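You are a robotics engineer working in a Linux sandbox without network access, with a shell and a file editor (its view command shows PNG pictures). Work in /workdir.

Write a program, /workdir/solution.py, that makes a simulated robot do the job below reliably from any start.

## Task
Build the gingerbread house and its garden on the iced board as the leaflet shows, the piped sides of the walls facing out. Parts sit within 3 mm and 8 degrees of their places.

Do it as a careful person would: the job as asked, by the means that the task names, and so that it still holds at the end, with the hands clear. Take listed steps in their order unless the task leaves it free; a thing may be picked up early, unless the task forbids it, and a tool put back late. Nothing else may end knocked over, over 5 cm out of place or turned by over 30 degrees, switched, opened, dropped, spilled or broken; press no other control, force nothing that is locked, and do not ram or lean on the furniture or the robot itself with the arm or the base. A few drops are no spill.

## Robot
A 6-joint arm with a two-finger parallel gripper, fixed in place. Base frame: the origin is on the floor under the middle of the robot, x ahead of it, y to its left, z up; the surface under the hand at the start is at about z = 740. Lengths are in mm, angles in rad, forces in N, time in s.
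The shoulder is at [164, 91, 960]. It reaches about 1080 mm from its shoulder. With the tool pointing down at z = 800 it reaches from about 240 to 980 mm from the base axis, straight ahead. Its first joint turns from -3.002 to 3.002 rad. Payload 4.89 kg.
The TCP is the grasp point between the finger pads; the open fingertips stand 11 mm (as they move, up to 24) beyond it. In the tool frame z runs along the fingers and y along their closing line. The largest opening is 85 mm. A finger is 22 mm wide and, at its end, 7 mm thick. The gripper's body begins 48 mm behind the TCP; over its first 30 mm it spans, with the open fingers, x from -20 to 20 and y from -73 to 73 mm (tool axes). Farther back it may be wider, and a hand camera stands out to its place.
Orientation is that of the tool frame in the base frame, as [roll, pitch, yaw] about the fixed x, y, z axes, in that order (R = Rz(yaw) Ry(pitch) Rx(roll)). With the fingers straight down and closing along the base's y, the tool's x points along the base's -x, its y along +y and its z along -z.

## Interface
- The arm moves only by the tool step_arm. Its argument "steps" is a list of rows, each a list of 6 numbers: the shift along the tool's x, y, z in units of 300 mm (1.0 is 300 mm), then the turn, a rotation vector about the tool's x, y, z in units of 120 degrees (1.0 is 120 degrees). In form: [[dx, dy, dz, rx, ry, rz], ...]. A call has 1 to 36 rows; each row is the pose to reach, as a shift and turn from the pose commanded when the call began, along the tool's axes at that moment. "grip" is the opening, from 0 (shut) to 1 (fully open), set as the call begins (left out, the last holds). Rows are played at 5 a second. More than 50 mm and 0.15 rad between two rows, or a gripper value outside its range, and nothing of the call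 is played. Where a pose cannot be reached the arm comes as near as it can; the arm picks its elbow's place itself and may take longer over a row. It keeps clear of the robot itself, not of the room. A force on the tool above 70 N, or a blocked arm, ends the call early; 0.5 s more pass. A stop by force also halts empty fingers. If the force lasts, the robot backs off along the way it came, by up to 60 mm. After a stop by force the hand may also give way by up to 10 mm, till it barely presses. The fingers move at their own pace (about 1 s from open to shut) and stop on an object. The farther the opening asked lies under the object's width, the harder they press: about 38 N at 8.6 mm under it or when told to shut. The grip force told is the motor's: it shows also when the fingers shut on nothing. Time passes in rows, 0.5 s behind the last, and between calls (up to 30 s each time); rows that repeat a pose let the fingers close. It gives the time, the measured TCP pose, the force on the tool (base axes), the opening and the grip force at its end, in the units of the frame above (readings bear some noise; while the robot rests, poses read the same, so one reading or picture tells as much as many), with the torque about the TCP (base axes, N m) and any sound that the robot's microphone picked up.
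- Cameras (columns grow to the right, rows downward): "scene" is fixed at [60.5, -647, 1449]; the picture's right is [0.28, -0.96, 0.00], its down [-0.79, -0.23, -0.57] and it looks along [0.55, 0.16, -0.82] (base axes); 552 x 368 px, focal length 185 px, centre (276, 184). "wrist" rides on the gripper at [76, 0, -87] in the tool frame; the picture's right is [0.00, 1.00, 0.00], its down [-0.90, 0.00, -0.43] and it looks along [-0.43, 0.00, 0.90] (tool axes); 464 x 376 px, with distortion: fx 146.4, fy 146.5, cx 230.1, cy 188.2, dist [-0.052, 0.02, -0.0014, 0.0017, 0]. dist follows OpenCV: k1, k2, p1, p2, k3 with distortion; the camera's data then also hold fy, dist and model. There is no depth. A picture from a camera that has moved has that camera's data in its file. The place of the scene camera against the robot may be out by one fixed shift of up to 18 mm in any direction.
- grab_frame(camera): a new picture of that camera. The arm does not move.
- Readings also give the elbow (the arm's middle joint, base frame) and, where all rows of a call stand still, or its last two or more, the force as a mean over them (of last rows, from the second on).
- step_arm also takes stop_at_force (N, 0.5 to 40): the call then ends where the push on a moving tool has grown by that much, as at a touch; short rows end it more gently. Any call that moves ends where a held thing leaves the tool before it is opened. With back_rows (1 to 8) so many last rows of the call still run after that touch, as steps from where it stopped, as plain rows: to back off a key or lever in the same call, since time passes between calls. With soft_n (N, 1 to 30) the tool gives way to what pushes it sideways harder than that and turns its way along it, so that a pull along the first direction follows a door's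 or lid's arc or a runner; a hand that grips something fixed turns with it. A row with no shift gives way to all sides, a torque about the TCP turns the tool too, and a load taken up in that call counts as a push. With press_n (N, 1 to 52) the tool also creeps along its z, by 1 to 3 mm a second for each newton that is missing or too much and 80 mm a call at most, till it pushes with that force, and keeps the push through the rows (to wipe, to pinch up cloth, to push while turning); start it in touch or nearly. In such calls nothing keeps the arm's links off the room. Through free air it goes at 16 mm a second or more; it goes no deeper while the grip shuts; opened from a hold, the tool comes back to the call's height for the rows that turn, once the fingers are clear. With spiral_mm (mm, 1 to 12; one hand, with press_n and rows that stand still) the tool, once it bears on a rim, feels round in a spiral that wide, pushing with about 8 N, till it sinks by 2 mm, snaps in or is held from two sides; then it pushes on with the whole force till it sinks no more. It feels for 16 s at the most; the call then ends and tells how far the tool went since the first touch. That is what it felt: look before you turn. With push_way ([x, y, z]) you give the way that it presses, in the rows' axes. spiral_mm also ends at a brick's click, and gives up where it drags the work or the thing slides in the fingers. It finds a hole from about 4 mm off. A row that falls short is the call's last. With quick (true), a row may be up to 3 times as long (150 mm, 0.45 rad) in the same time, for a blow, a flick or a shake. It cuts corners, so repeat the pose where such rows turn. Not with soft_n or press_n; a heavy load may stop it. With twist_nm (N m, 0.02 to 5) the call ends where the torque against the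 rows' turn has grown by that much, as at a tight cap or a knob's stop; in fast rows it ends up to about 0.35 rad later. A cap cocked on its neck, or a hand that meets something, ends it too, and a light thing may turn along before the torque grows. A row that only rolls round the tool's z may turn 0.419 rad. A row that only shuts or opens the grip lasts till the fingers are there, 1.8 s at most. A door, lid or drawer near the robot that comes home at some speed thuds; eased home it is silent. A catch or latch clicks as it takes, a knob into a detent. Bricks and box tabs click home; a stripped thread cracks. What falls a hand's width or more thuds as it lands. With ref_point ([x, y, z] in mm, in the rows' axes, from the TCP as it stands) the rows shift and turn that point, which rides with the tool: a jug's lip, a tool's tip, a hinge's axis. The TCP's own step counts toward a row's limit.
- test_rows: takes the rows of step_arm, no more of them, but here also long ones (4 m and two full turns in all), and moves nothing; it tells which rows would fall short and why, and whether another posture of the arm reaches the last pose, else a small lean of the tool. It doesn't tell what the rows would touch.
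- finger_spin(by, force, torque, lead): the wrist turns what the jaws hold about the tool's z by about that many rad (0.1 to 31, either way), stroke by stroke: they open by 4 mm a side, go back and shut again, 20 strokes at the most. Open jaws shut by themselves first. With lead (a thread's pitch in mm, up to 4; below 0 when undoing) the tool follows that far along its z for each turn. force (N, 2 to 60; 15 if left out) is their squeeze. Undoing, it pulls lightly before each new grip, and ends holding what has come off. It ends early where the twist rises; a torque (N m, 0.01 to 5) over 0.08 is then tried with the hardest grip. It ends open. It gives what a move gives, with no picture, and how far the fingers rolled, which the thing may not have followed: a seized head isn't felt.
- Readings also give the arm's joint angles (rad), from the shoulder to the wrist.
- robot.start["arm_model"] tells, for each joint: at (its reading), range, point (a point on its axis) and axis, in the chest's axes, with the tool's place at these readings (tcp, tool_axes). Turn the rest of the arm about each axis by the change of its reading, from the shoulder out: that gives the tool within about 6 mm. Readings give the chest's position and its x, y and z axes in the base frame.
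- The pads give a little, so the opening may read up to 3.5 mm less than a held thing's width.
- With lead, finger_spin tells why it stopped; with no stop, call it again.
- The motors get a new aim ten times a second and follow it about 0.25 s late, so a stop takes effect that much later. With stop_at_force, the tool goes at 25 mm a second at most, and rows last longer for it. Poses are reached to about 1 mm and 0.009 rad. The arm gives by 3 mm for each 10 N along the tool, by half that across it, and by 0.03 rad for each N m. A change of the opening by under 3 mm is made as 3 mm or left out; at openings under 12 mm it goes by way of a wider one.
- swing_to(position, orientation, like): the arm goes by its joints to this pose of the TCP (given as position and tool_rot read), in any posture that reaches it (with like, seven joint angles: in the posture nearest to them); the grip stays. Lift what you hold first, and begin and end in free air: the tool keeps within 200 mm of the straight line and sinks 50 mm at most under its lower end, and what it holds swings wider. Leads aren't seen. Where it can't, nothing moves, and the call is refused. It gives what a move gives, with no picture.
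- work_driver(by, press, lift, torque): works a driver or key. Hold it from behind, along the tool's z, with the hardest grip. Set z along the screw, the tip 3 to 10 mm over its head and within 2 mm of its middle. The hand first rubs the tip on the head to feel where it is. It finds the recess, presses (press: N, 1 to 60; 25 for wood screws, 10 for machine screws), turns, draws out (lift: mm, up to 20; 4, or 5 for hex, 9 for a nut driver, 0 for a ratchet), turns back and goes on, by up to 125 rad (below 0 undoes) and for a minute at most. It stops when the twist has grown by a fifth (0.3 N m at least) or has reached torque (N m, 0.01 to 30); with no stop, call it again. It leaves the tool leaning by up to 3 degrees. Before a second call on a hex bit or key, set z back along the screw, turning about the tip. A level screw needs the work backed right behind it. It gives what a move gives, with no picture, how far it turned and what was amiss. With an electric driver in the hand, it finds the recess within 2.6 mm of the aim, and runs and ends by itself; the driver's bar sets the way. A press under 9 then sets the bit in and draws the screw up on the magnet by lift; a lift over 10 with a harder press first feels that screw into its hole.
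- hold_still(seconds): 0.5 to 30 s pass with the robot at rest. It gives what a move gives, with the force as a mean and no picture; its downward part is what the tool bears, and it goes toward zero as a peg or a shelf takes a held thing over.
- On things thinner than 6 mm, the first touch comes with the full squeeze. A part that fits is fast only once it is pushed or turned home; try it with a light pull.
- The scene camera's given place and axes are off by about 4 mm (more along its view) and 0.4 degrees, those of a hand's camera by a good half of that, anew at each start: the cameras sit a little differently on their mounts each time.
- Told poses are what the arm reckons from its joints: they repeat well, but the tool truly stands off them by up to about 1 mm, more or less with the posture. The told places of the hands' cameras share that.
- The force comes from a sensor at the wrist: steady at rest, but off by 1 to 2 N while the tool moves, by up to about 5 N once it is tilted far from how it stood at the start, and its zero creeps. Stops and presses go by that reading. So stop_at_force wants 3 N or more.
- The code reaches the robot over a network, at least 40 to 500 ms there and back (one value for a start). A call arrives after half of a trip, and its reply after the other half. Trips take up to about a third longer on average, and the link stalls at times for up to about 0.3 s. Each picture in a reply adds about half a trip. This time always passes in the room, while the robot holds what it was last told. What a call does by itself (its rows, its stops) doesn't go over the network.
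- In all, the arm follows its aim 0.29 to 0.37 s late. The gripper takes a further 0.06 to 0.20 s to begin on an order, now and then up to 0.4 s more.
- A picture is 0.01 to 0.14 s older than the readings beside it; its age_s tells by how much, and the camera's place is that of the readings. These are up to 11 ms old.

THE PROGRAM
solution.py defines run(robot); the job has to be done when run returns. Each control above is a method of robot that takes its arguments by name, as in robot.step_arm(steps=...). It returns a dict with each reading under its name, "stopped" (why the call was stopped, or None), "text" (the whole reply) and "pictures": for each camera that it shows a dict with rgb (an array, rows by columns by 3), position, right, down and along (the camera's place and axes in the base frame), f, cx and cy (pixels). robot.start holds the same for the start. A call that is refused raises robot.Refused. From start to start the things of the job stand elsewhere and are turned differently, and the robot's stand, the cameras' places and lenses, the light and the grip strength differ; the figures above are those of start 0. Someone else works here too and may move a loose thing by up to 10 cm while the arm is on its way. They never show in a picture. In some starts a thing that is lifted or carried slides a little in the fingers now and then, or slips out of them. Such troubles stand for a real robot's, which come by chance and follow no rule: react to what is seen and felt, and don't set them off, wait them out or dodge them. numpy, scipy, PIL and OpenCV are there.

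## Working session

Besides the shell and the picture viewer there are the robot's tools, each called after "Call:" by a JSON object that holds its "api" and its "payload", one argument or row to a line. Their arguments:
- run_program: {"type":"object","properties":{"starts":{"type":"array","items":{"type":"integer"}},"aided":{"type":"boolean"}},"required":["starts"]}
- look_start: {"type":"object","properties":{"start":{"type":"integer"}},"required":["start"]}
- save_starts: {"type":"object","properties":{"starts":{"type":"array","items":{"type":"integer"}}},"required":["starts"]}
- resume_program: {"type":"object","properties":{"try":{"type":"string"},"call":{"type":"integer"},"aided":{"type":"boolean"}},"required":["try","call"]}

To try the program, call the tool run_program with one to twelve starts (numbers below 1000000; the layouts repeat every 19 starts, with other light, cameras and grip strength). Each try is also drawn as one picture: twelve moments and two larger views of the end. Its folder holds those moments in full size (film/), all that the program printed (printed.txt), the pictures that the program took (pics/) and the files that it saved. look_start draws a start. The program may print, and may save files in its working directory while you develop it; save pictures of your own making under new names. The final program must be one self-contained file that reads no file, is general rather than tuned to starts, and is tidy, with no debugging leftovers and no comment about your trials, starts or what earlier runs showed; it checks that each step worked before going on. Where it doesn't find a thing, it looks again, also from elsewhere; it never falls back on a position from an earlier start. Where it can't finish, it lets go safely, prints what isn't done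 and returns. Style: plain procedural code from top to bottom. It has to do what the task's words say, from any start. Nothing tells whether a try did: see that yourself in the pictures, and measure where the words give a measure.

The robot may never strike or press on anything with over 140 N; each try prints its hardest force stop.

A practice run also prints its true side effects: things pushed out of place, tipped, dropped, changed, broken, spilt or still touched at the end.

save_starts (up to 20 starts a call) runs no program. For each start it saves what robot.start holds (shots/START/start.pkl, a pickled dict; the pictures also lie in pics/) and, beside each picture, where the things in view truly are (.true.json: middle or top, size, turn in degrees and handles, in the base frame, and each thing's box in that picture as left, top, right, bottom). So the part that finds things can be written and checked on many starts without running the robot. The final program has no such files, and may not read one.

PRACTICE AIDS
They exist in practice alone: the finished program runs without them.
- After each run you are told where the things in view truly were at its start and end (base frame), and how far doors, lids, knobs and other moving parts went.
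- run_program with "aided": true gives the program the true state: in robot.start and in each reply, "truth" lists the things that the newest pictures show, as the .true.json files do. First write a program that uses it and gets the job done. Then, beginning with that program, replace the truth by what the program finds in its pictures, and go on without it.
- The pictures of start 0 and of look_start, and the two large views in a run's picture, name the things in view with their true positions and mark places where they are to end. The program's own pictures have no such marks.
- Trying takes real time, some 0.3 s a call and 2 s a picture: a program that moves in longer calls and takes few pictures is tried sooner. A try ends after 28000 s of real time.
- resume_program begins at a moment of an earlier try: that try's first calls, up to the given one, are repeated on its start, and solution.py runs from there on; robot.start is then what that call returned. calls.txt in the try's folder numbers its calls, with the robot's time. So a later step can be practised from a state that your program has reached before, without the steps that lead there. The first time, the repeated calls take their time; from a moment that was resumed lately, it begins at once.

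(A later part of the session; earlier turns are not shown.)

```bash
cd /workdir; cat dev/src/d_find.py dev/src/e_plan.py
```

```text
# ---------------------------------------------------------------- finding things

FLAT = np.array([1, 1, 1e-4, 1e-6, 1e-6, 0.01])
FREE = np.array([1, 1, 1, 0.05, 0.05, 0.05])

# For each loose part: the colour that shows it, that patch's area, and the ways it can lie.
LOOSE = {
    'roof': (RED, (80, 900), [at(z=-14) @ turned(axis, 15 * DEG) for axis in (0 * X, X, -X, Y, -Y)]),
    'lollipop': (PINK, (80, 900), [np.eye(4)]),
    'chimney': (BROWN, (40, 1800), [np.eye(4), turned(X, np.pi), turned(X, np.pi / 2), turned(Y, np.pi / 2)]),
}


def flat_poses(centre, radius, step, yaws):
    span = np.arange(-radius, radius + 1, step)
    x, y, yaw = (a.ravel() for a in np.meshgrid(span, span, yaws))
    return nudges(np.c_[centre[0] + x, centre[1] + y, TABLE + 0 * x, 0 * x, 0 * x, yaw][np.hypot(x, y) <= radius])


def bases():
    return [thing for thing in WORLD if thing['name'] == 'board' or thing['name'] in RACK_SLOTS]


def base_edges(base):
    edges = edges_with_riders(base)
    return np.vstack([edges, SLOT_EDGES]) if base['name'] == 'board' else edges


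def fitting_edges(base):
    return SLOT_EDGES if base['name'] == 'board' else edges_with_riders(base)


def search_base(base, views, centre, radius):
    """Looks for the board or a rack around a point. Tells whether it is there."""
    poses = flat_poses(centre, radius, 14, np.arange(45) * 8 * DEG)
    for other in bases():
        if other is not base:
            poses = poses[np.linalg.norm(poses[:, :2, 3] - other['pose'][:2, 3], axis=1) > 230]
    edges = base_edges(base)
    pose = search(edges, views, poses, FLAT * 7, 14)[0]
    turns = np.array([pose @ at(yaw=k * np.pi / 2) for k in range(4)])
    pose, score = max((search(edges, views, turn @ nudges(RANDOM.normal(size=(300, 6)) * FLAT * 4), FLAT * 3, 4, 8)
                       for turn in turns), key=lambda result: result[1])
    put(base, pose)
    return score > 0.12 and refine(base, views, FLAT * 5, fitting_edges(base)) > 0.25


def look_over(robot, spot):
    """A wide view of the table around a spot, from high up on the robot's side."""
    return look(robot, np.r_[spot[:2], TABLE + 400] - 90 * heading(bearing(spot)), bearing(spot) + np.pi)


def find_board(robot):
    """Finds the board, and learns from it the camera's true mount and the colour of white."""
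    board = new_thing('board', at())
    scene = make_view(robot.start['pictures']['scene'])
    guess = search(board['solids'][0]['edges'], [scene], flat_poses(SHOULDER, 900, 30, np.arange(12) * 15 * DEG),
                   FLAT * 14, 25, 60)[0]
    ahead = bearing(ARM['pose'][:3, 3])
    for spot in [guess[:3, 3]] + [SHOULDER + 620 * heading(ahead + turn * DEG) for turn in (0, -35, 35, -70, 70)]:
        overview = look_over(robot, spot)
        if search_base(board, [overview], spot, 260):
            break
    else:
        raise Failed('the board was not found')
    icing = project(overview, carry(board['pose'], RANDOM.uniform((-130, -100, BOARD_TOP), (130, 100, BOARD_TOP), (500, 3))))
    white = np.median(overview['rgb'][index(overview, icing)], 0)
    EYE['white'] = white / white[0]
    overview['maps'] = colour_maps(overview['rgb'])
    centre, views = board['pose'][:3, 3], []
    for turn, height in ((150, 190), (90, 260), (30, 190), (300, 190), (240, 260), (195, 190)):
        azimuth = bearing(centre) + (turn - 10) * DEG
        views.append(look(robot, centre + Z * height + 20 * heading(azimuth), azimuth))
    if refine(board, views, FLAT * 10, SLOT_EDGES, (5, 4, 3, 2, 1.5, 1.5), calibrate=True) < 0.4:
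        raise Failed('the slots of the board cannot be made out')
    return board, [overview] + views


def rack_views(robot, rack):
    return [look(robot, carry(rack['pose'], (x, y, 260)), yaw_of(rack['pose'])) for x, y in ((110, -70), (-30, -20))]


def find_rack(robot, name, board, views):
    rack = new_thing(name, at(z=TABLE))
    for part, (x, y) in RACK_SLOTS[name].items():
        new_thing(part, at(x, y, TABLE + RACK_TOP - SLOT_DEPTH), rack)
    centre = board['pose'][:3, 3]
    wide = views[:1]
    for turn in (None, -30, 30, 0):
        if turn is not None:
            wide = [look_over(robot, SHOULDER + 640 * heading(bearing(centre) + turn * DEG))]
        if search_base(rack, wide, centre, 520):
            near = rack_views(robot, rack)
            if refine(rack, near, FLAT * 5, fitting_edges(rack)) > 0.3:
                views += near
                return rack
    forget(rack)
    raise Failed(f'the {name} was not found')


def patches(view, colour, areas):
    """Middles of the patches of a colour that no known thing accounts for."""
    painted = render(view, WORLD)[1]
    known = cv2.dilate((painted == colour).astype(np.uint8), np.ones((5, 5), np.uint8)) > 0
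    mask = ((view['maps'][colour] > 0.5) & view['open'] & ~known).astype(np.uint8)
    _, _, stats, middles = cv2.connectedComponentsWithStats(cv2.morphologyEx(mask, cv2.MORPH_CLOSE, np.ones((3, 3), np.uint8)))
    found = []
    for stat, middle in zip(stats[1:], middles[1:]):
        point = at_height(view, middle, TABLE + 18)
        area = stat[4] * (carry(inv(camera(view)), point)[2] / view['lens'][0, 0]) ** 2
        around = index(view, project(view, [point + 35 * heading(k * np.pi / 8) for k in range(16)]))
        on_paper = ((view['maps'][GREY][around] > 0.5) & (painted[around] < 0)).mean() > 0.55
        near = min(np.linalg.norm(point - base['pose'][:3, 3]) for base in bases()) < 420
        if areas[0] < area < areas[1] and near and not on_paper:
            found.append((middle, point))
    return found


def best_views(views, point, count):
    """The nearest views in which a point is not hidden."""
    usable = []
    for view in views:
        seen = carry(inv(camera(view)), point)
        place = index(view, pixels(view, seen))
        if 'depth' not in view:
            view['depth'] = render(view, [thing for thing in WORLD if thing['base']])[0]
        if seen[2] > 30 and view['open'][place] and view['depth'][place] > seen[2] - 25:
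            usable.append((np.linalg.norm(seen), view))
    return [view for _, view in sorted(usable, key=lambda pair: pair[0])[:count]]


def support_height(point):
    """Height of the table, rack or board under a point."""
    for base in bases():
        top = base['solids'][0]['vertices'].max(0)
        if (abs(carry(inv(base['pose']), point)[:2]) < top[:2]).all():
            return TABLE + top[2]
    return TABLE


def resting_poses(name, point, attitudes):
    """Poses around a point in which a part rests on what is under it."""
    corners = np.vstack([body['vertices'] for body in SHAPES[name]])
    attitudes = np.array([raised(attitude, -carry(attitude, corners)[:, 2].min()) for attitude in attitudes])
    turns = np.array([at(yaw=yaw * DEG) @ attitudes for yaw in range(0, 360, 12)]).reshape(-1, 4, 4)
    spots = flat_poses(point, 20, 4, [0])
    spots[:, 2, 3] = [support_height(spot) for spot in spots[:, :3, 3]]
    return (spots[:, None] @ turns).reshape(-1, 4, 4)


def sightings(name, views, least_views=1):
    """Poses at which a loose part seems to lie, the likeliest first."""
    colour, areas, attitudes = LOOSE[name]
    edges = np.vstack([body['edges'] for body in SHAPES[name][:1 if name == 'lollipop' else 2]])
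    yaws = np.arange(1 if name == 'lollipop' else 24) * 15 * DEG
    seeds = sorted(((np.linalg.norm(point - camera(view)[:3, 3]), middle, point, view)
                    for view in views for middle, point in patches(view, colour, areas)), key=lambda seed: seed[0])
    tried, found = [], []
    for _, middle, point, view in seeds:
        witnesses = best_views(views, point, 4)
        if len(witnesses) < least_views or any(np.linalg.norm(point - other) < 18 for other in tried):
            continue
        tried.append(point)
        if colour == BROWN:
            poses, tipping = resting_poses(name, point, attitudes), 0.2
        else:
            poses, tipping = np.array([at(*at_height(view, middle, TABLE + height), yaw) @ attitude
                                       for height in range(9, 55, 5) for yaw in yaws for attitude in attitudes]), 1
        pose, score = search(edges, witnesses, poses, FREE * (2, 2, 2, tipping, tipping, 2 * tipping), 4, 24)
        found.append((pose, score * len(witnesses) / (len(witnesses) + 0.3)))
    poses = [pose for pose, score in sorted(found, key=lambda result: -result[1]) if score > 0.12]
    return [pose for k, pose in enumerate(poses) if all(np.linalg.norm(pose[:3, 3] - other[:3, 3]) > 18 for other in poses[:k])]


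def settle(thing):
    """Squares up a part that lies nearly flat on the table, a rack or the board."""
    pose = thing['pose'].copy()
    k = abs(pose[2, :3]).argmax()
    axis = pose[:3, k] * np.sign(pose[2, k])
    if axis[2] > np.cos((9 if thing['name'] == 'chimney' else 4) * DEG):
        pose[:3, :3] = turned(np.cross(axis, Z), 1)[:3, :3] @ pose[:3, :3]
        gap = carry(pose, corners_of(thing))[:, 2].min() - support_height(pose[:3, 3])
        if abs(gap) < 3:
            thing['pose'] = raised(pose, -gap)
            return True
    return False


def fit_lollipop(lollipop, views):
    """Fits the ball, then the stick: in a hole if there is one under it, else wherever it shows."""
    ball, stick = (body['edges'] for body in lollipop['solids'])
    share = refine(lollipop, views, FREE * (4, 4, 4, 1e-4, 1e-4, 1e-4), ball)
    centre = lollipop['pose'][:3, 3]
    for base in bases():
        for hole in HOLES[base['name']]:
            foot = carry(base['pose'], hole)
            if np.linalg.norm(centre - foot - 41 * Z) < 7:
                lollipop['pose'] = pointing(centre, centre - foot, X)
                return share
    poses = np.array([at(*centre, yaw * DEG) @ turned(X, tilt * DEG) for yaw in range(0, 360, 5) for tilt in range(55, 175, 4)])
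    poses = poses[[tip[2] > support_height(tip) - 1.5 for tip in centre - 41 * poses[:, :3, 2]]]
    lollipop['pose'] = search(stick, views, poses, FREE * (0.1, 0.1, 0.1, 1, 1, 0), 2, 12)[0]
    return min(share, refine(lollipop, views, FREE * (1, 1, 1, 1, 1, 1e-4)))


def fit_loose(thing, views):
    """Fits a loose part whose pose is roughly known. Gives the share of its outline that was found."""
    if thing['name'] == 'lollipop':
        return fit_lollipop(thing, views)
    results = []
    for start in [thing['pose'] @ at(yaw=k * np.pi / 2) for k in range(2 if thing['name'] == 'chimney' else 1)]:
        thing['pose'] = start
        share = refine(thing, views, FREE * 4, reaches=(4, 3, 2, 1.5, 1.5))
        if settle(thing):
            level = abs(thing['pose'][2, :3])
            share = refine(thing, views, np.r_[2 - 1.999 * level, 1e-5 + 0.05 * level], reaches=(2, 1.5, 1))
        results.append((share, thing['pose']))
    share, thing['pose'] = max(results, key=lambda result: result[0])
    return share


def close_views(robot, point):
    rack = min(bases(), key=lambda base: np.linalg.norm(base['pose'][:3, 3] - point) + 1000 * (base['name'] == 'board'))
    along = rack['pose'][:3, 0]
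    return [look(robot, np.r_[point[:2], TABLE + 175] + side * 45 * along - 20 * rack['pose'][:3, 1], yaw_of(rack['pose']) - np.pi / 2)
            for side in (1, -1)]


def examine(robot, name, point):
    """Takes a close look for a loose part near a point, and enters it into the world if it is there."""
    views = close_views(robot, point)
    for pose in sightings(name, views, 2)[:3]:
        thing = new_thing(name, pose)
        if np.linalg.norm(pose[:3, 3] - point) < 60 and fit_loose(thing, views) > 0.45:
            return thing
        forget(thing)
    return None


def find_loose(robot, name, count, views):
    """Up to count loose parts of a kind: sighted in the views and confirmed from close by."""
    found = []
    for pose in sightings(name, views)[:count + 3]:
        if len(found) < count and all(np.linalg.norm(pose[:3, 3] - other['pose'][:3, 3]) > 18 for other in found):
            found += filter(None, [examine(robot, name, pose[:3, 3])])
    return found


# ---------------------------------------------------------------- choosing a hold

# How far the fingertips reach down over a standing plate.
REACH_OVER = {'wall': 30, 'window gable': 34, 'doorway gable': 34, 'door': 24, 'ridge': 17, 'forked tree': 30,
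              'pointed tree': 17.5, 'man': 30, 'snowman': 28, 'fence': 22}


def hold(closing, lean, point, depth=0.0, aside=0.0):
    """The tool's pose for fingers that close along an azimuth, lean about it, and have a point on their pads.

    The point lies depth behind the fingertips and aside of their middle.
    """
    return at(*point, closing) @ turned(X, lean) @ pointing((0, 0, 0), -Z, Y) @ at(-aside, 0, depth - TIP)


def holds(thing):
    """The ways to take a thing as it stands: cost, the tool's pose, and the width between the fingers."""
    name, pose = thing['name'], thing['pose']
    if name in PLATES:
        tips = (0, 0, corners_of(thing)[:, 2].max() - REACH_OVER[name])
        return [(abs(lean) / 4, pose @ hold(closing * DEG, lean * DEG, tips, -11 * np.tan(abs(lean) * DEG)), 6)
                for closing in (90, 270) for lean in (0, 10, -10, 20, -20)]
    if name == 'roof':
        return [(abs(lean) / 5 + (closing % 180 > 0), pose @ hold(closing * DEG, lean * DEG, (0, 0, 8), -11 * np.tan(abs(lean) * DEG)), 18)
                for closing in range(0, 360, 30) for lean in (0, 15, -15)]
    if name == 'chimney':
        level = [k for k in range(2) if abs(pose[2, k]) < 0.5]
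        leans = (0, 20, -20, 35, -35, 45, -45, 55, -55)
        middle = carry(pose, (0, 0, 2 if len(level) == 2 else 4))
        return [(abs(lean) / 20 + k, hold(np.arctan2(*pose[1::-1, k] * side), lean * DEG, middle, 6 * (len(level) < 2) * (abs(lean) < 30)),
                 (22, 20)[k]) for k in level for side in (1, -1) for lean in leans]
    across = np.arctan2(pose[0, 2], -pose[1, 2])
    if pose[2, 2] > 0.9:
        return [(abs(lean) / 10, hold(closing * DEG, lean * DEG, pose[:3, 3], 12), 18) for closing in range(0, 360, 30) for lean in (0, 20, -20)]
    return [(abs(lean) / 20 + 6 * abs(np.sin(turn * DEG)) + abs(aside) / 6 + (7 - depth) / 3,
             hold(across + turn * DEG, lean * DEG, pose[:3, 3], depth, aside), 18)
            for turn in range(0, 360, 20) for lean in (0, 15, -15, 30, -30, 40, -40, 50, -50)
            for depth, aside in ((7, 0), (5, 5.5), (5, -5.5), (4, 7), (4, -7))]


def opening_for(width):
    return width + (12 if width < 10 else 9)


def room_for_hand(tool, width, thing, pose):
    """How much room the open hand has at the thing and on its way in; 0 if the arm cannot get there."""
    if not all(reachable(p) for p in (tool, raised(tool, 25), tool @ at(z=-30))):
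        return 0.0
    hand = hand_points(opening_for(width))
    points = np.vstack([carry(tool @ at(z=-back), hand) for back in (0, 12, 28)])
    room = clearance(points, thing)
    if thing['name'] == 'lollipop':
        room = min(room, distance_from(thing['solids'][1:], carry(inv(pose), points)))
    return room


def strays(tool):
    """Tells whether a leaning hand would stand out beyond the known things, on the side away from the robot."""
    back = (tool[:3, 3] - 242 * tool[:3, 2]) * (1, 1, 0)
    farther = np.linalg.norm((back - SHOULDER)[:2]) > np.linalg.norm((tool[:3, 3] - SHOULDER)[:2]) - 60
    return tool[2, 2] > -0.95 and farther and min(np.linalg.norm((back - base['pose'][:3, 3])[:2]) for base in bases()) > 290


def strain(tool, room):
    """A cost for leaning the tool and for leaving it little room."""
    return (np.arccos(min(1, -tool[2, 2])) / (30 * DEG)) ** 2 + 4 / min(room, 8) + 3 * (abs(roll_of(tool) - np.pi) > 150 * DEG)


def choose_hold(thing, goals):
    """The best hold with which a thing can be both taken and set down at one of the goals, or None."""
    options = []
    for cost, tool, width in holds(thing):
        grip = inv(tool) @ thing['pose']
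        for goal in goals:
            there = goal @ inv(grip)
            if there[2, 2] < -np.cos(58 * DEG):
                options.append((cost + strain(tool, 8) + strain(there, 8), cost, tool, width, goal, there))
    best, rooms = None, {}
    for least, cost, tool, width, goal, there in sorted(options, key=lambda option: option[0]):
        if best and least >= best['cost']:
            break
        if id(tool) not in rooms:
            rooms[id(tool)] = 0.0 if strays(tool) else room_for_hand(tool, width, thing, thing['pose'])
        if rooms[id(tool)] < 0.8 or strays(there):
            continue
        room = room_for_hand(there, width, thing, goal)
        cost += strain(tool, rooms[id(tool)]) + strain(there, max(room, 0.1))
        if room >= 0.8 and (not best or cost < best['cost']):
            best = {'cost': cost, 'tool': tool, 'width': width, 'goal': goal}
    return best


def parking_places(thing):
    """Poses on the free part of a rack in which a loose part can be laid down to be taken anew."""
    attitudes = {'roof': [np.eye(4)], 'lollipop': [turned(X, 80 * DEG)],
                 'chimney': [np.eye(4), turned(X, np.pi / 2), turned(X, -np.pi / 2), turned(Y, np.pi / 2), turned(Y, -np.pi / 2)]}
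    spots = [carry(rack['pose'], (x, -90, RACK_TOP)) for rack in bases() if rack['name'] in RACK_SLOTS for x in (-45, 0, 45)]
    ring = np.array([heading(k * np.pi / 6) * r + 22 * Z for k in range(12) for r in (15, 35, 55)])
    spot = max(spots, key=lambda s: min(clearance(s + ring, thing), 20) - np.linalg.norm(s - thing['pose'][:3, 3]) / 100)
    return [at(*spot - Z * carry(attitude, corners_of(thing))[:, 2].min(), yaw * DEG) @ attitude
            for attitude in attitudes[thing['name']] for yaw in range(0, 360, 30)]


def choose_detour(thing, goals):
    """A hold that lays the thing down on a rack in such a way that it can be taken to a goal from there."""
    pose, useful = thing['pose'], []
    places = parking_places(thing)
    for place in places:
        thing['pose'] = place
        onward = choose_hold(thing, goals)
        if onward:
            useful.append((onward['cost'], place))
    thing['pose'] = pose
    least = min([cost for cost, _ in useful], default=0)
    for choice in ([place for cost, place in useful if cost < least + 1.5], [place for _, place in useful], places):
        plan = choose_hold(thing, choice)
        if plan:
            return plan
    return None
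```

```bash
cd /workdir; cat dev/src/f_do.py dev/src/g_run.py dev/dbg.py dev/off.py dev/ed.py dev/tr.py
```

```text
# ---------------------------------------------------------------- taking and placing

IN_SLOT = np.array([1.5, 0.6, 0.1, 0.04, 0.002, 0.01])


def plate_view(robot, plate):
    """A picture of a standing plate from above, a little from its piped side."""
    top = corners_of(plate)[:, 2].max()
    eye = carry(plate['pose'], (0, -50, max(top + 125, 190)))
    return look(robot, eye, yaw_of(plate['pose']) - np.pi / 2)


def locate(robot, thing):
    """Looks at a part again just before it is taken. Tells whether it is still there."""
    if thing['name'] not in PLATES:
        views = close_views(robot, thing['pose'][:3, 3])
        return fit_loose(thing, views) > 0.45
    views = [plate_view(robot, thing)]
    base = thing['base']
    if refine(base, views, FLAT * 2, fitting_edges(base)) < 0.3:
        return False
    return refine(thing, views, IN_SLOT) > 0.35


def take(robot, thing, plan):
    """Grips a thing and lifts it free. Gives its pose in the tool's frame, or None if it was missed."""
    tool, width = plan['tool'], plan['width']
    travel(robot, tool @ at(z=-40), grip=opening_for(width) / 85)
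    if move(robot, tool, step=10, stop_at_force=8):
        set_fingers(robot, 0)
        print('gripped', thing['name'], ARM['opening'], difference(tool, ARM['pose']), ARM['force'])
        if width - 4.5 < ARM['opening'] < width + 1.5:
            grip = inv(tool @ nudges(difference(tool, ARM['pose']) * (1, 0, 1, 0, 1, 0))[0]) @ thing['pose']
            thing['base'] = None
            move(robot, raised(tool, 16), step=8, rest=0, free=False)
            return grip
        set_fingers(robot, opening_for(width))
    move(robot, ARM['aim'] @ at(z=-40))
    return None


def lower(robot, tool, height, unloaded, step=3.5):
    """Goes down to a height over the goal. Tells whether nothing stood in the way."""
    move(robot, raised(tool, height), step=step, rest=2, free=False)
    print('  lower', height, difference(raised(tool, height), ARM['pose']), ARM['force'] - unloaded)
    return (ARM['force'] - unloaded)[2] < 3.0


def feel_in(robot):
    """Feels round under a light push until the held part sinks into its slot."""
    down = (ARM['aim'][:3, :3].T @ -Z).tolist()
    take_reading(robot.step_arm(steps=[[0] * 6] * 5, press_n=6, spiral_mm=4, push_way=down), anew=True)
    print('  spiral', ARM['pose'][:3, 3], ARM['force'])


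def seat(robot, tool, foot, gates):
    """Lowers a held part to its goal. Gates are the heights over it at which the part must find into a slot."""
    unloaded = ARM['force']
    for gate in gates:
        lower(robot, tool, gate + 1.5, unloaded, 8)
        if not lower(robot, tool, gate - 4, unloaded):
            feel_in(robot)
            if ARM['pose'][2, 3] > tool[2, 3] + gate - 3:
                return False
            tool = at(*(carry(ARM['pose'], foot) - carry(tool, foot))[:2]) @ tool
    lower(robot, tool, -0.8, unloaded)
    return ARM['pose'][2, 3] < tool[2, 3] + 1.5


def let_go(robot, width):
    set_fingers(robot, opening_for(width))
    move(robot, ARM['aim'] @ at(z=-40), step=15, rest=0, free=False)


def deliver(robot, thing, plan, board, gates):
    grip = take(robot, thing, plan)
    if grip is None:
        return False
    goal = inv(board['pose']) @ plan['goal']
    hover = max(gates, default=10) + 12
    travel(robot, raised(plan['goal'] @ inv(grip), hover), thing, grip, rest=2)
    thing['pose'] = ARM['pose'] @ grip
    view = snap(robot)
    print('held', thing['name'], view['n'], ARM['opening'], grip.round(4).tolist())
    refine(board, [view], FLAT * 0.5, SLOT_EDGES)
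    foot = carry(grip, (0, 0, corners_of(thing)[:, 2].min()))
    seated = seat(robot, board['pose'] @ goal @ inv(grip), foot, gates)
    print('SEATED' if seated else 'NOT SEATED', thing['name'])
    let_go(robot, plan['width'])
    thing['pose'] = board['pose'] @ goal
    return True


def in_place(robot, thing, board):
    goal = thing['pose']
    thing['base'] = board
    if thing['name'] in PLATES:
        views = [plate_view(robot, thing)]
    else:
        views = [look(robot, goal[:3, 3] + 150 * Z + 60 * unit((goal[:3, 3] - carry(board['pose'], (1, 50, 0))) * (1, 1, 0)), yaw_of(board['pose']))]
    refine(board, views, FLAT * 0.5, SLOT_EDGES)
    return refine(thing, views, IN_SLOT if thing['name'] in PLATES else FREE * (1.5, 1.5, 1.5, 0.5, 0.5, 0.5)) > 0.35


# ---------------------------------------------------------------- the job

def roof_place(side):
    return at(29.7 * side, 50, 88.5) @ turned(Y, 40 * DEG * side) @ at(yaw=np.pi / 2)


# The leaflet's steps: the part, its place on the board, the heights over that place at which it
# has to find into a slot, and into how many equal turns about its own z a full turn divides.
LEAFLET = [
    ('wall', at(38, 50, 10, 90 * DEG), [10], 1),
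    ('wall', at(-38, 50, 10, -90 * DEG), [10], 1),
    ('window gable', at(0, 90, 20, 180 * DEG), [56, 28], 1),
    ('doorway gable', at(0, 10, 20), [56, 28], 1),
    ('door', at(19, -14, 10, 90 * DEG), [10], 1),
    ('roof', roof_place(1), [], 2),
    ('roof', roof_place(-1), [], 2),
    ('ridge', at(0, 50, 99.5, 90 * DEG), [10.5], 1),
    ('chimney', at(0, 50, 139), [15, 10], 2),
    ('forked tree', at(110, 60, 10), [10], 1),
    ('forked tree', at(-110, 60, 10), [10], 1),
    ('pointed tree', at(110, 60, 20, 90 * DEG), [60, 30], 1),
    ('pointed tree', at(-110, 60, 20, 90 * DEG), [60, 30], 1),
    ('snowman', at(112, -30, 10), [10], 1),
    ('man', at(62, -45, 10), [10], 1),
    ('man', at(-75, -45, 10), [10], 1),
    ('lollipop', at(26, -100, 51), [10], 18),
    ('lollipop', at(-26, -100, 51), [10], 18),
    ('fence', at(95, -100, 10), [10], 1),
    ('fence', at(-95, -100, 10), [10], 1),
]


def run(robot):
    take_reading(robot.start, anew=True)
    board, views = find_board(robot)
    for name in RACK_SLOTS:
        find_rack(robot, name, board, views)
    for name, count in (('roof', 2), ('lollipop', 2), ('chimney', 1)):
        find_loose(robot, name, count, views)
    bad = []
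    for name, place, gates, turns in LEAFLET:
        spare = [thing for thing in WORLD if thing['name'] == name and thing['base'] is not board]
        print('=====', name)
        if not spare:
            bad.append((name, 'none'))
            continue
        thing = min(spare, key=lambda t: np.linalg.norm(t['pose'][:3, 3] - carry(board['pose'], place[:3, 3])))
        for attempt in range(3):
            if not locate(robot, thing):
                bad.append((name, 'lost'))
                break
            goals = [board['pose'] @ place @ at(yaw=2 * np.pi * k / turns) for k in range(turns)]
            plan = choose_hold(thing, goals)
            print('plan', plan and (round(plan['cost'], 1), _p(plan['tool']), _p(plan['goal'] @ inv(thing['pose']) @ plan['tool'])))
            if plan:
                if deliver(robot, thing, plan, board, gates):
                    if not in_place(robot, thing, board):
                        bad.append((name, 'unseen'))
                    break
            elif name not in PLATES and (plan := choose_detour(thing, goals)):
                print('detour', _p(plan['tool']), _p(plan['goal']))
                deliver(robot, thing, plan, board, [])
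        else:
            bad.append((name, 'tries'))
    look_over(robot, board['pose'][:3, 3])
    print(' ' * 160); print(bad)


# ======== development wrapper
import pickle as _pk, time as _tm, traceback as _tb
_LOG={'calls':[],'fits':[],'notes':[]}
np.set_printoptions(precision=2,suppress=True,linewidth=170)
def _p(T):
    z=T[:3,2];return '(%.1f,%.1f,%.1f yaw %.1f tilt %.1f)'%(*T[:3,3],np.degrees(yaw_of(T)),np.degrees(np.arccos(np.clip(z[2],-1,1))))
class _Rec:
    def __init__(s,r): s.r=r;s.start=r.start;s.Refused=r.Refused;s.n=0
    def __getattr__(s,k):
        def f(**kw):
            r=getattr(s.r,k)(**kw);s.n+=1
            q={a:b for a,b in r.items() if a!='pictures'}
            if r.get('pictures'):
                q['pictures']={c:{**p,'rgb':cv2.imencode('.png',p['rgb'])[1]} for c,p in r['pictures'].items()}
                for p in r['pictures'].values(): p['n']=s.n
            _LOG['calls'].append((k,kw,q,ARM.get('aim')));_LOG['n']=s.n
            if r.get('stopped') or 'hear' in r['text'] or 'sound' in r['text'].lower() or 'thud' in r['text']: print('  !',s.n,r['stopped'],[l for l in r['text'].split('\n') if 'sound' in l.lower() or 'hear' in l or 'thud' in l])
            return r
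        return f
_mv=make_view
def make_view(p):
    v=_mv(p);v['n']=p.get('n',0);return v
_rf=refine
def refine(thing,views,sigma,edges=None,*a,**k):
    p0=thing['pose'];r=_rf(thing,views,sigma,edges,*a,**k);d=difference(p0,thing['pose'])
    print('   fit',thing['name'],[v['n'] for v in views],'share %.2f'%r,'d',np.r_[d[:3],np.degrees(d[3:])].round(1),_p(thing['pose']))
    _LOG['fits'].append(dict(name=thing['name'],views=[v['n'] for v in views],before=p0,pose=thing['pose'],share=r,eye=dict(EYE),world=[(t['name'],t['pose']) for t in WORLD]))
    return r
_run=run
import builtins as _b
_F=open('log.txt','w')
def print(*a,**k): _b.print(*a,**k,file=_F,flush=True)
def run(robot):
    t0=_tm.time();rec=_Rec(robot)
    _LOG['start']=robot.start
    try: _run(rec)
    except Exception: print(_tb.format_exc())
    _LOG['world']=[(t['name'],t['pose']) for t in WORLD];_LOG['eye']=EYE
    _pk.dump(_LOG,open('log.pkl','wb'))
    _b.print(open('log.txt').read()[-160:].split('\n',1)[-1].strip())
    _b.print('calls',rec.n,'real %.0f'%(_tm.time()-t0),'cpu %.0f'%_tm.process_time())
import glob,pickle,sys,os,json,time
sys.path.insert(0,'/workdir/dev')
from mont import mont
exec(''.join(open(f).read() for f in sorted(glob.glob('/workdir/dev/src/[a-z]_*.py'))))
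np.set_printoptions(precision=2,suppress=True,linewidth=170)
def P(T):
    z=T[:3,2];return '(%.1f,%.1f,%.1f yaw %.1f tilt %.1f)'%(*T[:3,3],np.degrees(yaw_of(T)),np.degrees(np.arccos(np.clip(z[2],-1,1))))
def load(run):
    global L
    L=pickle.load(open(glob.glob(f'/workdir/runs/{run}*/log.pkl')[0],'rb'));EYE.update(L['eye']);setworld(L['world']);return L
def setworld(w):
    WORLD[:]=[]
    for n,p in w: new_thing(n,p)
    for t in WORLD:
        for b in bases():
            q=carry(inv(b['pose']),t['pose'][:3,3])
            if t['name'] in PLATES and abs(q[0])<150 and abs(q[1])<140 and q[2]<25: t['base']=b
def pics(): return [i+1 for i,c in enumerate(L['calls']) if c[2].get('pictures')]
def pic(n):
    p=dict(list(L['calls'][n-1][2]['pictures'].values())[0]);p['rgb']=cv2.imdecode(p['rgb'],1);return p
def V(n):
    v=make_view(pic(n));v['n']=n;return v
def named(n): return [t for t in WORLD if t['name']==n]
def draw(v,things=None,sc=2,around=None,size=120,gain=1.0):
    im=cv2.resize(np.clip(v['rgb']*gain,0,255).astype(np.uint8),None,fx=sc,fy=sc,interpolation=cv2.INTER_CUBIC)
    D=render(v,WORLD)[0]
    for t in (WORLD if things is None else things):
        e=np.vstack([t['edges'],SLOT_EDGES]) if t['name']=='board' else t['edges']
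        u,n,l,d=(a[0] for a in outline(e,v,t['pose'][None]))
        k=(l>0)&(D[index(v,u+2*n)]>d-6)
        for q in (u[k]+.5)*sc-.5:
            if abs(q).max()<1e4: cv2.circle(im,tuple(np.round(q*16).astype(int)),8 if sc<4 else 14,(0,255,255),-1,cv2.LINE_AA,4)
    if around is not None:
        c=(project(v,np.array(around,float))+.5)*sc;im=cv2.getRectSubPix(im,(int(size*sc),int(size*sc)),tuple(map(float,np.round(c)+.5)))
    cv2.putText(im,str(v.get('n','')),(3,14),0,.5,(255,255,0),1)
    return im
def show(ims,cols=2,fn='m.png'): mont(ims,'/workdir/'+fn,cols,1)
def classes(v):
    col=np.array([[140,70,20],[255,0,0],[255,100,200],[0,200,0],[0,100,255],[150,150,150]])
    return np.clip(np.einsum('khw,kc->hwc',v['maps'][:6],col),0,255).astype(np.uint8)
def orth(v,T,z,w,h,res=.5,grid=10):
    x,y=np.meshgrid(np.arange(-w/2,w/2,res)+res/2,np.arange(h/2,-h/2,-res)-res/2)
    m=project(v,carry(T,np.stack([x,y,x*0+z],-1))).astype(np.float32)
    im=np.clip(cv2.remap(v['rgb'],m,None,cv2.INTER_CUBIC),0,255).astype(np.uint8)
    if grid:
        for gx in np.arange(-w/2,w/2,grid):
            for gy in np.arange(-h/2,h/2,grid):
                i,j=int(round((h/2-gy)/res)),int(round((gx+w/2)/res));im[i-1:i+1,j-1:j+1]=(255,255,0) if gx%50==0 or gy%50==0 else (0,255,255)
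    return im
def sub(f,*pairs):
    f='/workdir/dev/src/'+f;s=open(f).read()
    for a,b in zip(pairs[::2],pairs[1::2]):
        assert s.count(a)==1,(a,s.count(a)); s=s.replace(a,b)
    open(f,'w').write(s)
import json,sys
def truth(s):
    T={}
    for c in ('scene','wrist'):
        for t in json.load(open(f'/workdir/shots/{s%19}/pics/000_{c}.true.json'))['things']: T[t['name'],tuple(t['centre'])]=t
    return list(T.values())
```

```bash
cd /workdir; ls runs/016_start8 runs/016_start8/film; grep -v "^fit\|^held" runs/016_start8/log.txt | cut -c1-170 | head -150
```

```text
runs/016_start8:
calls.txt
film
film.png
log.pkl
log.txt
pics
printed.txt
solution.py

runs/016_start8/film:
00_0s.png
01_27s.png
02_69s.png
03_101s.png
04_132s.png
05_164s.png
06_221s.png
07_278s.png
08_349s.png
09_433s.png
10_568s.png
11_694s.png
   fit board [2] share 0.92 d [ 1.8  1.9 -0.  -0.  -0.   0.1] (436.9,-402.3,740.0 yaw -137.7 tilt 0.0)
   fit board [4, 6, 8, 11, 13, 15] share 0.98 d [-1.2  1.3 -0.  -0.  -0.   0.2] (438.6,-402.5,740.0 yaw -137.5 tilt 0.0)
   fit grey rack [2] share 0.51 d [-1.7  0.2 -0.   0.  -0.  -0. ] (156.3,-594.0,740.0 yaw -136.9 tilt 0.0)
   fit grey rack [17, 19] share 0.73 d [-0.2 -2.4  0.  -0.  -0.  -0. ] (154.8,-592.1,740.0 yaw -136.9 tilt 0.0)
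   fit blue rack [2] share 0.42 d [-0.1 -0.9  0.  -0.   0.   0.2] (649.4,-116.4,740.0 yaw -141.3 tilt 0.0)
   fit blue rack [21, 23] share 0.65 d [ 7.6  2.8  0.  -0.   0.  -0.2] (645.2,-123.4,740.0 yaw -141.5 tilt 0.0)
   fit roof [25, 27] share 0.61 d [-0.5 -0.3  1.7 -0.6 -1.3 -0.3] (57.4,-515.6,754.2 yaw -124.3 tilt 0.4)
   fit roof [25, 27] share 0.61 d [ 0.1  0.   0.  -0.  -0.   0.1] (57.4,-515.7,754.0 yaw -124.2 tilt 0.0)
   fit roof [29, 31] share 0.60 d [ 0.1  0.5  1.9 -4.4 -1.7 -0.3] (584.6,-38.1,754.1 yaw -3.3 tilt 0.2)
   fit roof [29, 31] share 0.60 d [ 0. -0. -0. -0. -0. -0.] (584.6,-38.1,754.0 yaw -3.3 tilt 0.0)
   fit lollipop [33, 35] share 0.86 d [-0.4 -0.2  0.2  0.  -0.   0. ] (509.5,-89.4,786.2 yaw 5.2 tilt 3.7)
   fit lollipop [37, 39] share 0.84 d [-0.  -0.  -0.3 -0.   0.   0. ] (142.0,-453.7,785.3 yaw -10.3 tilt 6.0)
   fit chimney [41, 43] share 0.70 d [ 1.6  0.3  0.6  5.1 -2.7 -1.3] (683.1,-307.8,751.5 yaw -59.4 tilt 85.1)
   fit chimney [41, 43] share 0.70 d [-0.   0.  -0.7 -0.7 -0.   0. ] (682.8,-307.2,751.0 yaw -59.4 tilt 90.0)
   fit chimney [41, 43] share 0.56 d [ 0.4 -2.6  0.6 -1.  -4.1  0.3] (683.2,-307.9,750.5 yaw 26.3 tilt 86.8)
   fit chimney [41, 43] share 0.47 d [-0.2 -0.  -0.4 -0.   0.6 -0. ] (682.9,-307.6,750.0 yaw 26.8 tilt 90.0)
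===== wall
   fit grey rack [45] share 0.73 d [ 0.5 -0.4  0.   0.  -0.   0.1] (154.1,-592.2,740.0 yaw -136.8 tilt 0.0)
   fit wall [45] share 0.76 d [ 0.2  0.1  0.  -0.2 -0.   0. ] (151.6,-670.1,744.0 yaw -136.8 tilt 0.2)
plan (np.float64(1.0), '(151.8,-670.3,804.0 yaw 43.2 tilt 179.8)', '(444.3,-465.0,810.0 yaw 132.5 tilt 180.0)')
gripped wall 5.7 [-0.05  0.11 -0.    0.   -0.   -0.  ] [-0.4  0.8  0.1]
   fit board [51] share 0.97 d [-0.2  0.1 -0.   0.   0.  -0. ] (438.8,-402.4,740.0 yaw -137.5 tilt 0.0)
  lower 11.5 [-0.34 -0.09  0.1  -0.   -0.   -0.  ] [ 0.  -0.6 -0.3]
  lower 6 [-0.01 -0.6  -0.3  -0.   -0.    0.  ] [-1.9 -0.8  0.1]
  lower -0.8 [ 1.2  -0.16 -3.9   0.   -0.    0.  ] [-6.2  4.4 10.5]
NOT SEATED wall
   fit board [58] share 0.91 d [ 0.4 -1.   0.  -0.   0.  -0.1] (437.8,-402.0,740.0 yaw -137.6 tilt 0.0)
   fit wall [58] share 0.66 d [-0.1  0.4 -0.   0.1  0.  -0.1] (443.7,-464.2,750.0 yaw -47.7 tilt 0.1)
===== wall
   fit blue rack [60] share 0.73 d [ 1.   0.2 -0.   0.   0.   0.1] (644.6,-124.2,740.0 yaw -141.4 tilt 0.0)
   fit wall [60] share 0.66 d [-0.2  0.  -0.  -0.1 -0.  -0. ] (722.1,-132.7,744.0 yaw -141.4 tilt 0.1)
plan (np.float64(1.0), '(722.1,-132.8,804.0 yaw -141.4 tilt 179.9)', '(499.6,-413.3,810.0 yaw 132.4 tilt 180.0)')
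gripped wall 5.7 [ 0.21 -0.11 -0.   -0.    0.    0.  ] [0.7 0.8 0.4]
   fit board [66] share 0.98 d [-0.3  1.6 -0.  -0.   0.   0.1] (439.1,-402.9,740.0 yaw -137.5 tilt 0.0)
  lower 11.5 [-0.41  0.04  0.2  -0.    0.    0.  ] [ 0.6  1.5 -0.3]
  lower 6 [-0.29 -0.53 -0.4  -0.    0.    0.  ] [-0.3 -0.6  0.2]
  lower -0.8 [ 0.21 -0.34 -1.   -0.   -0.    0.  ] [ 0.3 -1.1  1.4]
SEATED wall
   fit board [73] share 0.88 d [ 0.4 -0.1  0.  -0.  -0.  -0.1] (438.8,-403.2,740.0 yaw -137.6 tilt 0.0)
   fit wall [73] share 0.85 d [-0.1  0.2  0.   0.1 -0.  -0. ] (500.5,-414.7,750.0 yaw 132.4 tilt 0.1)
===== window gable
   fit grey rack [75] share 0.70 d [ 0.7  0.   0.  -0.  -0.   0. ] (153.6,-592.7,740.0 yaw -136.7 tilt 0.0)
   fit window gable [75] share 0.69 d [ 0.8  0.   0.  -0.1  0.  -0.1] (195.5,-711.2,744.0 yaw -136.8 tilt 0.1)
plan (np.float64(1.0), '(195.5,-711.3,824.0 yaw 43.2 tilt 179.9)', '(499.4,-469.6,840.0 yaw -137.6 tilt 180.0)')
gripped window gable 5.2 [ 0.22  0.03  0.3  -0.01  0.    0.  ] [-0.4  0.6  0.8]
   fit board [81] share 0.90 d [ 0.3 -1.1  0.  -0.  -0.   0. ] (437.8,-402.6,740.0 yaw -137.6 tilt 0.0)
  lower 57.5 [ 0.3  -0.47 -0.1   0.    0.    0.  ] [-0.1  0.7 -0.5]
  lower 52 [ 0.16 -0.46 -0.1   0.    0.    0.  ] [ 0.6  0.  -0.5]
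  lower 29.5 [ 0.31 -0.19  0.3   0.    0.    0.  ] [-0.1  0.2 -0.3]
  lower 24 [ 0.3  -0.47 -0.1   0.    0.    0.  ] [ 0.1  0.1 -0.2]
  lower -0.8 [ 0.4   0.02 -0.9   0.    0.    0.  ] [-0.1  0.6  2.8]
SEATED window gable
   fit board [90] share 0.92 d [ 0.4  0.8 -0.  -0.   0.   0. ] (438.0,-403.5,740.0 yaw -137.5 tilt 0.0)
   fit window gable [90] share 0.55 d [ 0.4  0.6  0.  -0.1  0.   0.2] (498.7,-469.1,760.0 yaw 42.7 tilt 0.1)
===== doorway gable
   fit blue rack [92] share 0.73 d [ 0.3 -0.2  0.  -0.   0.   0.1] (644.2,-124.2,740.0 yaw -141.3 tilt 0.0)
   fit doorway gable [92] share 0.58 d [-0.  -0.   0.  -0.3  0.  -0.1] (755.1,-182.7,744.0 yaw -141.4 tilt 0.3)
plan (np.float64(1.0), '(755.4,-183.0,824.0 yaw 38.6 tilt 179.7)', '(444.8,-410.8,840.0 yaw 42.5 tilt 180.0)')
gripped doorway gable 5.2 [-0.05  0.12 -0.1  -0.   -0.    0.  ] [0.4 0.7 0.7]
   fit board [98] share 0.90 d [-1.1 -0.1  0.  -0.   0.  -0.1] (438.8,-402.7,740.0 yaw -137.6 tilt 0.0)
  lower 57.5 [-0.32  0.67  0.    0.   -0.   -0.  ] [1.2 1.1 0.6]
  lower 52 [-0.11  0.59  0.1   0.   -0.   -0.  ] [0.8 0.3 1.1]
  lower 29.5 [-0.2   0.24  0.1   0.   -0.   -0.  ] [0.3 1.1 0.8]
  lower 24 [-0.25  0.6   0.3   0.    0.   -0.  ] [-0.3  1.5  0.5]
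  lower -0.8 [-0.06  0.23 -0.7   0.    0.   -0.  ] [0.1 1.7 3.3]
SEATED doorway gable
   fit board [107] share 0.97 d [-0.1 -0.1 -0.   0.   0.   0.1] (438.8,-402.5,740.0 yaw -137.5 tilt 0.0)
   fit doorway gable [107] share 0.53 d [ 0.5  0.4  0.  -0.1  0.   0.3] (445.4,-410.5,760.0 yaw -137.3 tilt 0.1)
===== door
   fit blue rack [109] share 0.78 d [-1.3 -1.5  0.  -0.   0.  -0.1] (644.3,-122.3,740.0 yaw -141.4 tilt 0.0)
   fit door [109] share 0.42 d [ 0.4  0.  -0.  -0.3  0.  -0. ] (565.8,-184.9,744.0 yaw -141.4 tilt 0.3)
plan None
   fit blue rack [111] share 0.77 d [-0.   0.2  0.   0.   0.   0. ] (644.4,-122.4,740.0 yaw -141.4 tilt 0.0)
   fit door [111] share 0.36 d [ 0.  -0.  -0.  -0.2 -0.  -0. ] (565.9,-185.0,744.0 yaw -141.5 tilt 0.6)
plan None
   fit blue rack [113] share 0.78 d [ 0.1 -0.2  0.   0.  -0.  -0. ] (644.2,-122.3,740.0 yaw -141.4 tilt 0.0)
   fit door [113] share 0.40 d [ 0. -0. -0. -0.  0. -0.] (565.7,-184.9,744.0 yaw -141.5 tilt 0.6)
plan None
===== roof
   fit roof [115, 117] share 0.64 d [-0.5 -0.1  0.5  0.4 -0.4 -0.2] (57.6,-515.3,754.5 yaw -124.4 tilt 0.6)
   fit roof [115, 117] share 0.63 d [ 0.1  0.   0.   0.  -0.   0. ] (57.6,-515.4,754.0 yaw -124.4 tilt 0.0)
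plan (np.float64(2.8), '(57.6,-515.4,786.0 yaw -34.4 tilt 180.0)', '(435.5,-473.4,853.0 yaw 42.5 tilt 140.0)')
gripped roof 16.0 [-0.01  0.26 -0.2   0.    0.   -0.  ] [0.6 1.3 0.1]
   fit board [123] share 0.92 d [ 0.7  0.6 -0.   0.  -0.  -0.1] (438.7,-403.5,740.0 yaw -137.6 tilt 0.0)
  lower -0.8 [ 0.08  0.35 -0.9   0.    0.   -0.  ] [-0.9  0.4  2.7]
SEATED roof
   fit board [128] share 0.96 d [-0.3 -1.1  0.  -0.  -0.   0. ] (438.1,-402.5,740.0 yaw -137.6 tilt 0.0)
   fit roof [128] share 0.20 d [ 1.2 -0.8 -0.8  0.3  0.3 -0. ] (450.7,-460.4,827.4 yaw -47.3 tilt 40.3)
===== roof
   fit roof [130, 132] share 0.58 d [-0.  -0.1  0.5 -0.9 -0.1  0.2] (584.6,-38.1,754.5 yaw -3.2 tilt 0.9)
   fit roof [130, 132] share 0.58 d [ 0.  0. -0. -0. -0. -0.] (584.6,-38.1,754.0 yaw -3.2 tilt 0.0)
plan (np.float64(2.8), '(584.6,-38.1,786.0 yaw 86.8 tilt 180.0)', '(509.0,-405.5,853.0 yaw 42.4 tilt 140.0)')
gripped roof 16.8 [ 0.38 -0.17 -0.8   0.   -0.   -0.  ] [0.8 1.  0.6]
   fit board [138] share 0.87 d [-0.4  0.5  0.  -0.  -0.   0. ] (438.8,-402.6,740.0 yaw -137.5 tilt 0.0)
  lower -0.8 [-0.21  0.16 -0.64  0.   -0.    0.  ] [0.4 0.2 1.3]
SEATED roof
   fit board [143] share 0.93 d [ 0.4  0.4  0.  -0.   0.  -0.1] (438.7,-403.2,740.0 yaw -137.6 tilt 0.0)
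   fit roof [143] share 0.73 d [ 0.4  2.9 -3.9 -0.  -0.7  0.2] (494.4,-420.5,823.6 yaw -47.0 tilt 40.0)
===== ridge
   fit grey rack [145] share 0.69 d [-1.6 -0.2 -0.   0.  -0.   0. ] (154.6,-591.4,740.0 yaw -136.7 tilt 0.0)
   fit ridge [145] share 0.70 d [ 0.3 -0.  -0.   0.  -0.   0.1] (80.1,-592.9,744.0 yaw -136.6 tilt 0.0)
plan (np.float64(1.1), '(80.0,-592.9,788.0 yaw 43.4 tilt 180.0)', '(472.4,-440.1,883.5 yaw 132.4 tilt 180.0)')
gripped ridge 5.7 [ 0.56  0.51 -0.1   0.   -0.   -0.  ] [0.3 0.5 0. ]
   fit board [151] share 0.97 d [-0.5 -0.4 -0.  -0.   0.   0.1] (438.8,-402.6,740.0 yaw -137.5 tilt 0.0)
  lower 12.0 [0.12 0.22 0.   0.   0.   0.  ] [ 0.1  0.2 -0.2]
  lower 6.5 [-0.08  0.44 -0.5   0.    0.    0.  ] [-0.6  0.  -0.4]
  lower -0.8 [ 0.2   0.43 -0.5   0.    0.    0.  ] [ 0.3  0.4 -0.3]
SEATED ridge
   fit board [158] share 0.96 d [ 0.3 -0.3  0.  -0.  -0.  -0. ] (438.4,-402.6,740.0 yaw -137.5 tilt 0.0)
   fit ridge [158] share 0.30 d [-2.5 -0.2 -0.   2.4 -0.   0. ] (470.3,-437.8,839.5 yaw -47.5 tilt 2.4)
===== chimney
   fit chimney [160, 162] share 0.70 d [-0.3 -0.1  0.1 -0.7  0.1  0.6] (682.7,-307.3,751.3 yaw 38.4 tilt 90.1)
   fit chimney [160, 162] share 0.69 d [-0.  0. -0. -0.  0.  0.] (682.7,-307.2,751.0 yaw 38.4 tilt 90.0)
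   fit chimney [160, 162] share 0.55 d [ 0.4 -1.3  0.8 -1.9  0.6  5.7] (683.5,-307.7,749.7 yaw 26.7 tilt 88.1)
   fit chimney [160, 162] share 0.49 d [-0.6 -0.  -0.2 -0.   0.3 -0. ] (682.9,-307.8,750.0 yaw 26.9 tilt 90.0)
plan None
detour (684.5,-310.8,769.0 yaw 116.7 tilt 180.0) (588.1,-51.9,765.0 yaw 120.0 tilt 90.0)
  ! 164 stopped in row 4: the force on the tool changed by as much as was asked; the commanded pose now lies on the row's line, as far along as the tool got []
   fit chimney [167, 169] share 0.72 d [-0.1  0.1  0.6  0.6 -3.2  0.5] (683.0,-307.7,751.1 yaw -54.2 tilt 86.8)
   fit chimney [167, 169] share 0.69 d [ 0.   0.  -0.5 -0.5  0.   0. ] (682.8,-307.3,751.0 yaw -54.2 tilt 90.0)
   fit chimney [167, 169] share 0.56 d [ 0.4 -1.   0.8 -2.9 -0.5  4.1] (683.5,-307.8,750.0 yaw 26.4 tilt 87.1)
   fit chimney [167, 169] share 0.54 d [-0.4 -0.  -0.4 -0.  -0.  -0. ] (682.9,-307.6,750.0 yaw 26.2 tilt 90.0)
plan None
detour (684.6,-310.8,769.0 yaw 116.6 tilt 180.0) (588.1,-51.9,765.0 yaw 90.0 tilt 90.0)
  ! 171 stopped in row 4: the force on the tool changed by as much as was asked; the commanded pose now lies on the row's line, as far along as the tool got []
   fit chimney [174, 176] share 0.73 d [-0.3  0.1  0.7  0.1 -2.4  0.6] (683.2,-307.8,751.3 yaw -49.5 tilt 87.6)
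   fit chimney [174, 176] share 0.69 d [-0.  -0.  -0.4 -0.2  0.   0. ] (683.0,-307.5,751.0 yaw -49.5 tilt 90.0)
   fit chimney [174, 176] share 0.50 d [-0.  -0.2  0.8 -1.7 -0.5 -3. ] (683.2,-308.0,750.8 yaw 26.0 tilt 88.3)
   fit chimney [174, 176] share 0.44 d [ 0.2 -0.  -0.2 -0.   1.2 -0. ] (683.3,-307.8,750.0 yaw 27.2 tilt 90.0)
plan None
detour (684.8,-311.0,769.0 yaw 116.7 tilt 180.0) (588.1,-51.9,765.0 yaw 90.0 tilt 90.0)
  ! 178 stopped in row 5: the force on the tool changed by as much as was asked; the commanded pose now lies on the row's line, as far along as the tool got []
===== forked tree
   fit grey rack [181] share 0.70 d [ 1.7  0.8 -0.  -0.   0.  -0. ] (153.9,-593.2,740.0 yaw -136.7 tilt 0.0)
   fit forked tree [181] share 0.68 d [ 0.3  0.2  0.  -0.2 -0.   0. ] (294.5,-619.0,744.0 yaw -136.7 tilt 0.2)
plan (np.float64(1.0), '(294.7,-619.2,808.0 yaw 43.3 tilt 179.8)', '(397.8,-521.1,814.0 yaw 42.5 tilt 180.0)')
gripped forked tree 4.8 [ 0.31 -0.61  0.21 -0.    0.    0.  ] [0.5 0.6 0. ]
   fit board [187] share 0.93 d [ 0.1 -0.2 -0.  -0.  -0.  -0.1] (438.2,-402.6,740.0 yaw -137.6 tilt 0.0)
  lower 11.5 [ 0.25  0.49  0.39  0.   -0.   -0.  ] [-0.4 -0.5  0.1]
  lower 6 [ 0.25  0.49 -0.11  0.   -0.   -0.  ] [-0.5  0.1 -0.2]
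  lower -0.8 [ 0.29 -0.15 -0.91  0.   -0.   -0.  ] [ 0.  -0.8  2. ]
SEATED forked tree
   fit board [194] share 0.93 d [-0.1 -0.5 -0.   0.   0.   0.2] (438.0,-402.1,740.0 yaw -137.5 tilt 0.0)
   fit forked tree [194] share 0.61 d [-0.1  0.2  0.   0.2  0.  -0.1] (397.7,-520.8,750.0 yaw -137.6 tilt 0.2)
===== forked tree
   fit blue rack [196] share 0.68 d [ 0.9  0.4 -0.  -0.  -0.   0.1] (643.7,-123.1,740.0 yaw -141.4 tilt 0.0)
   fit forked tree [196] share 0.62 d [ 0.5  0.3  0.  -0.   0.  -0. ] (648.9,-266.6,744.0 yaw -141.4 tilt 0.0)
plan (np.float64(1.0), '(648.9,-266.6,808.0 yaw 38.6 tilt 180.0)', '(559.6,-372.0,814.0 yaw 42.5 tilt 180.0)')
gripped forked tree 5.2 [-0.07  0.03  0.01  0.   -0.   -0.  ] [0.9 0.3 0.4]
   fit board [202] share 0.91 d [ 0.5  1.3 -0.   0.  -0.  -0.4] (438.5,-403.4,740.0 yaw -137.9 tilt 0.0)
```

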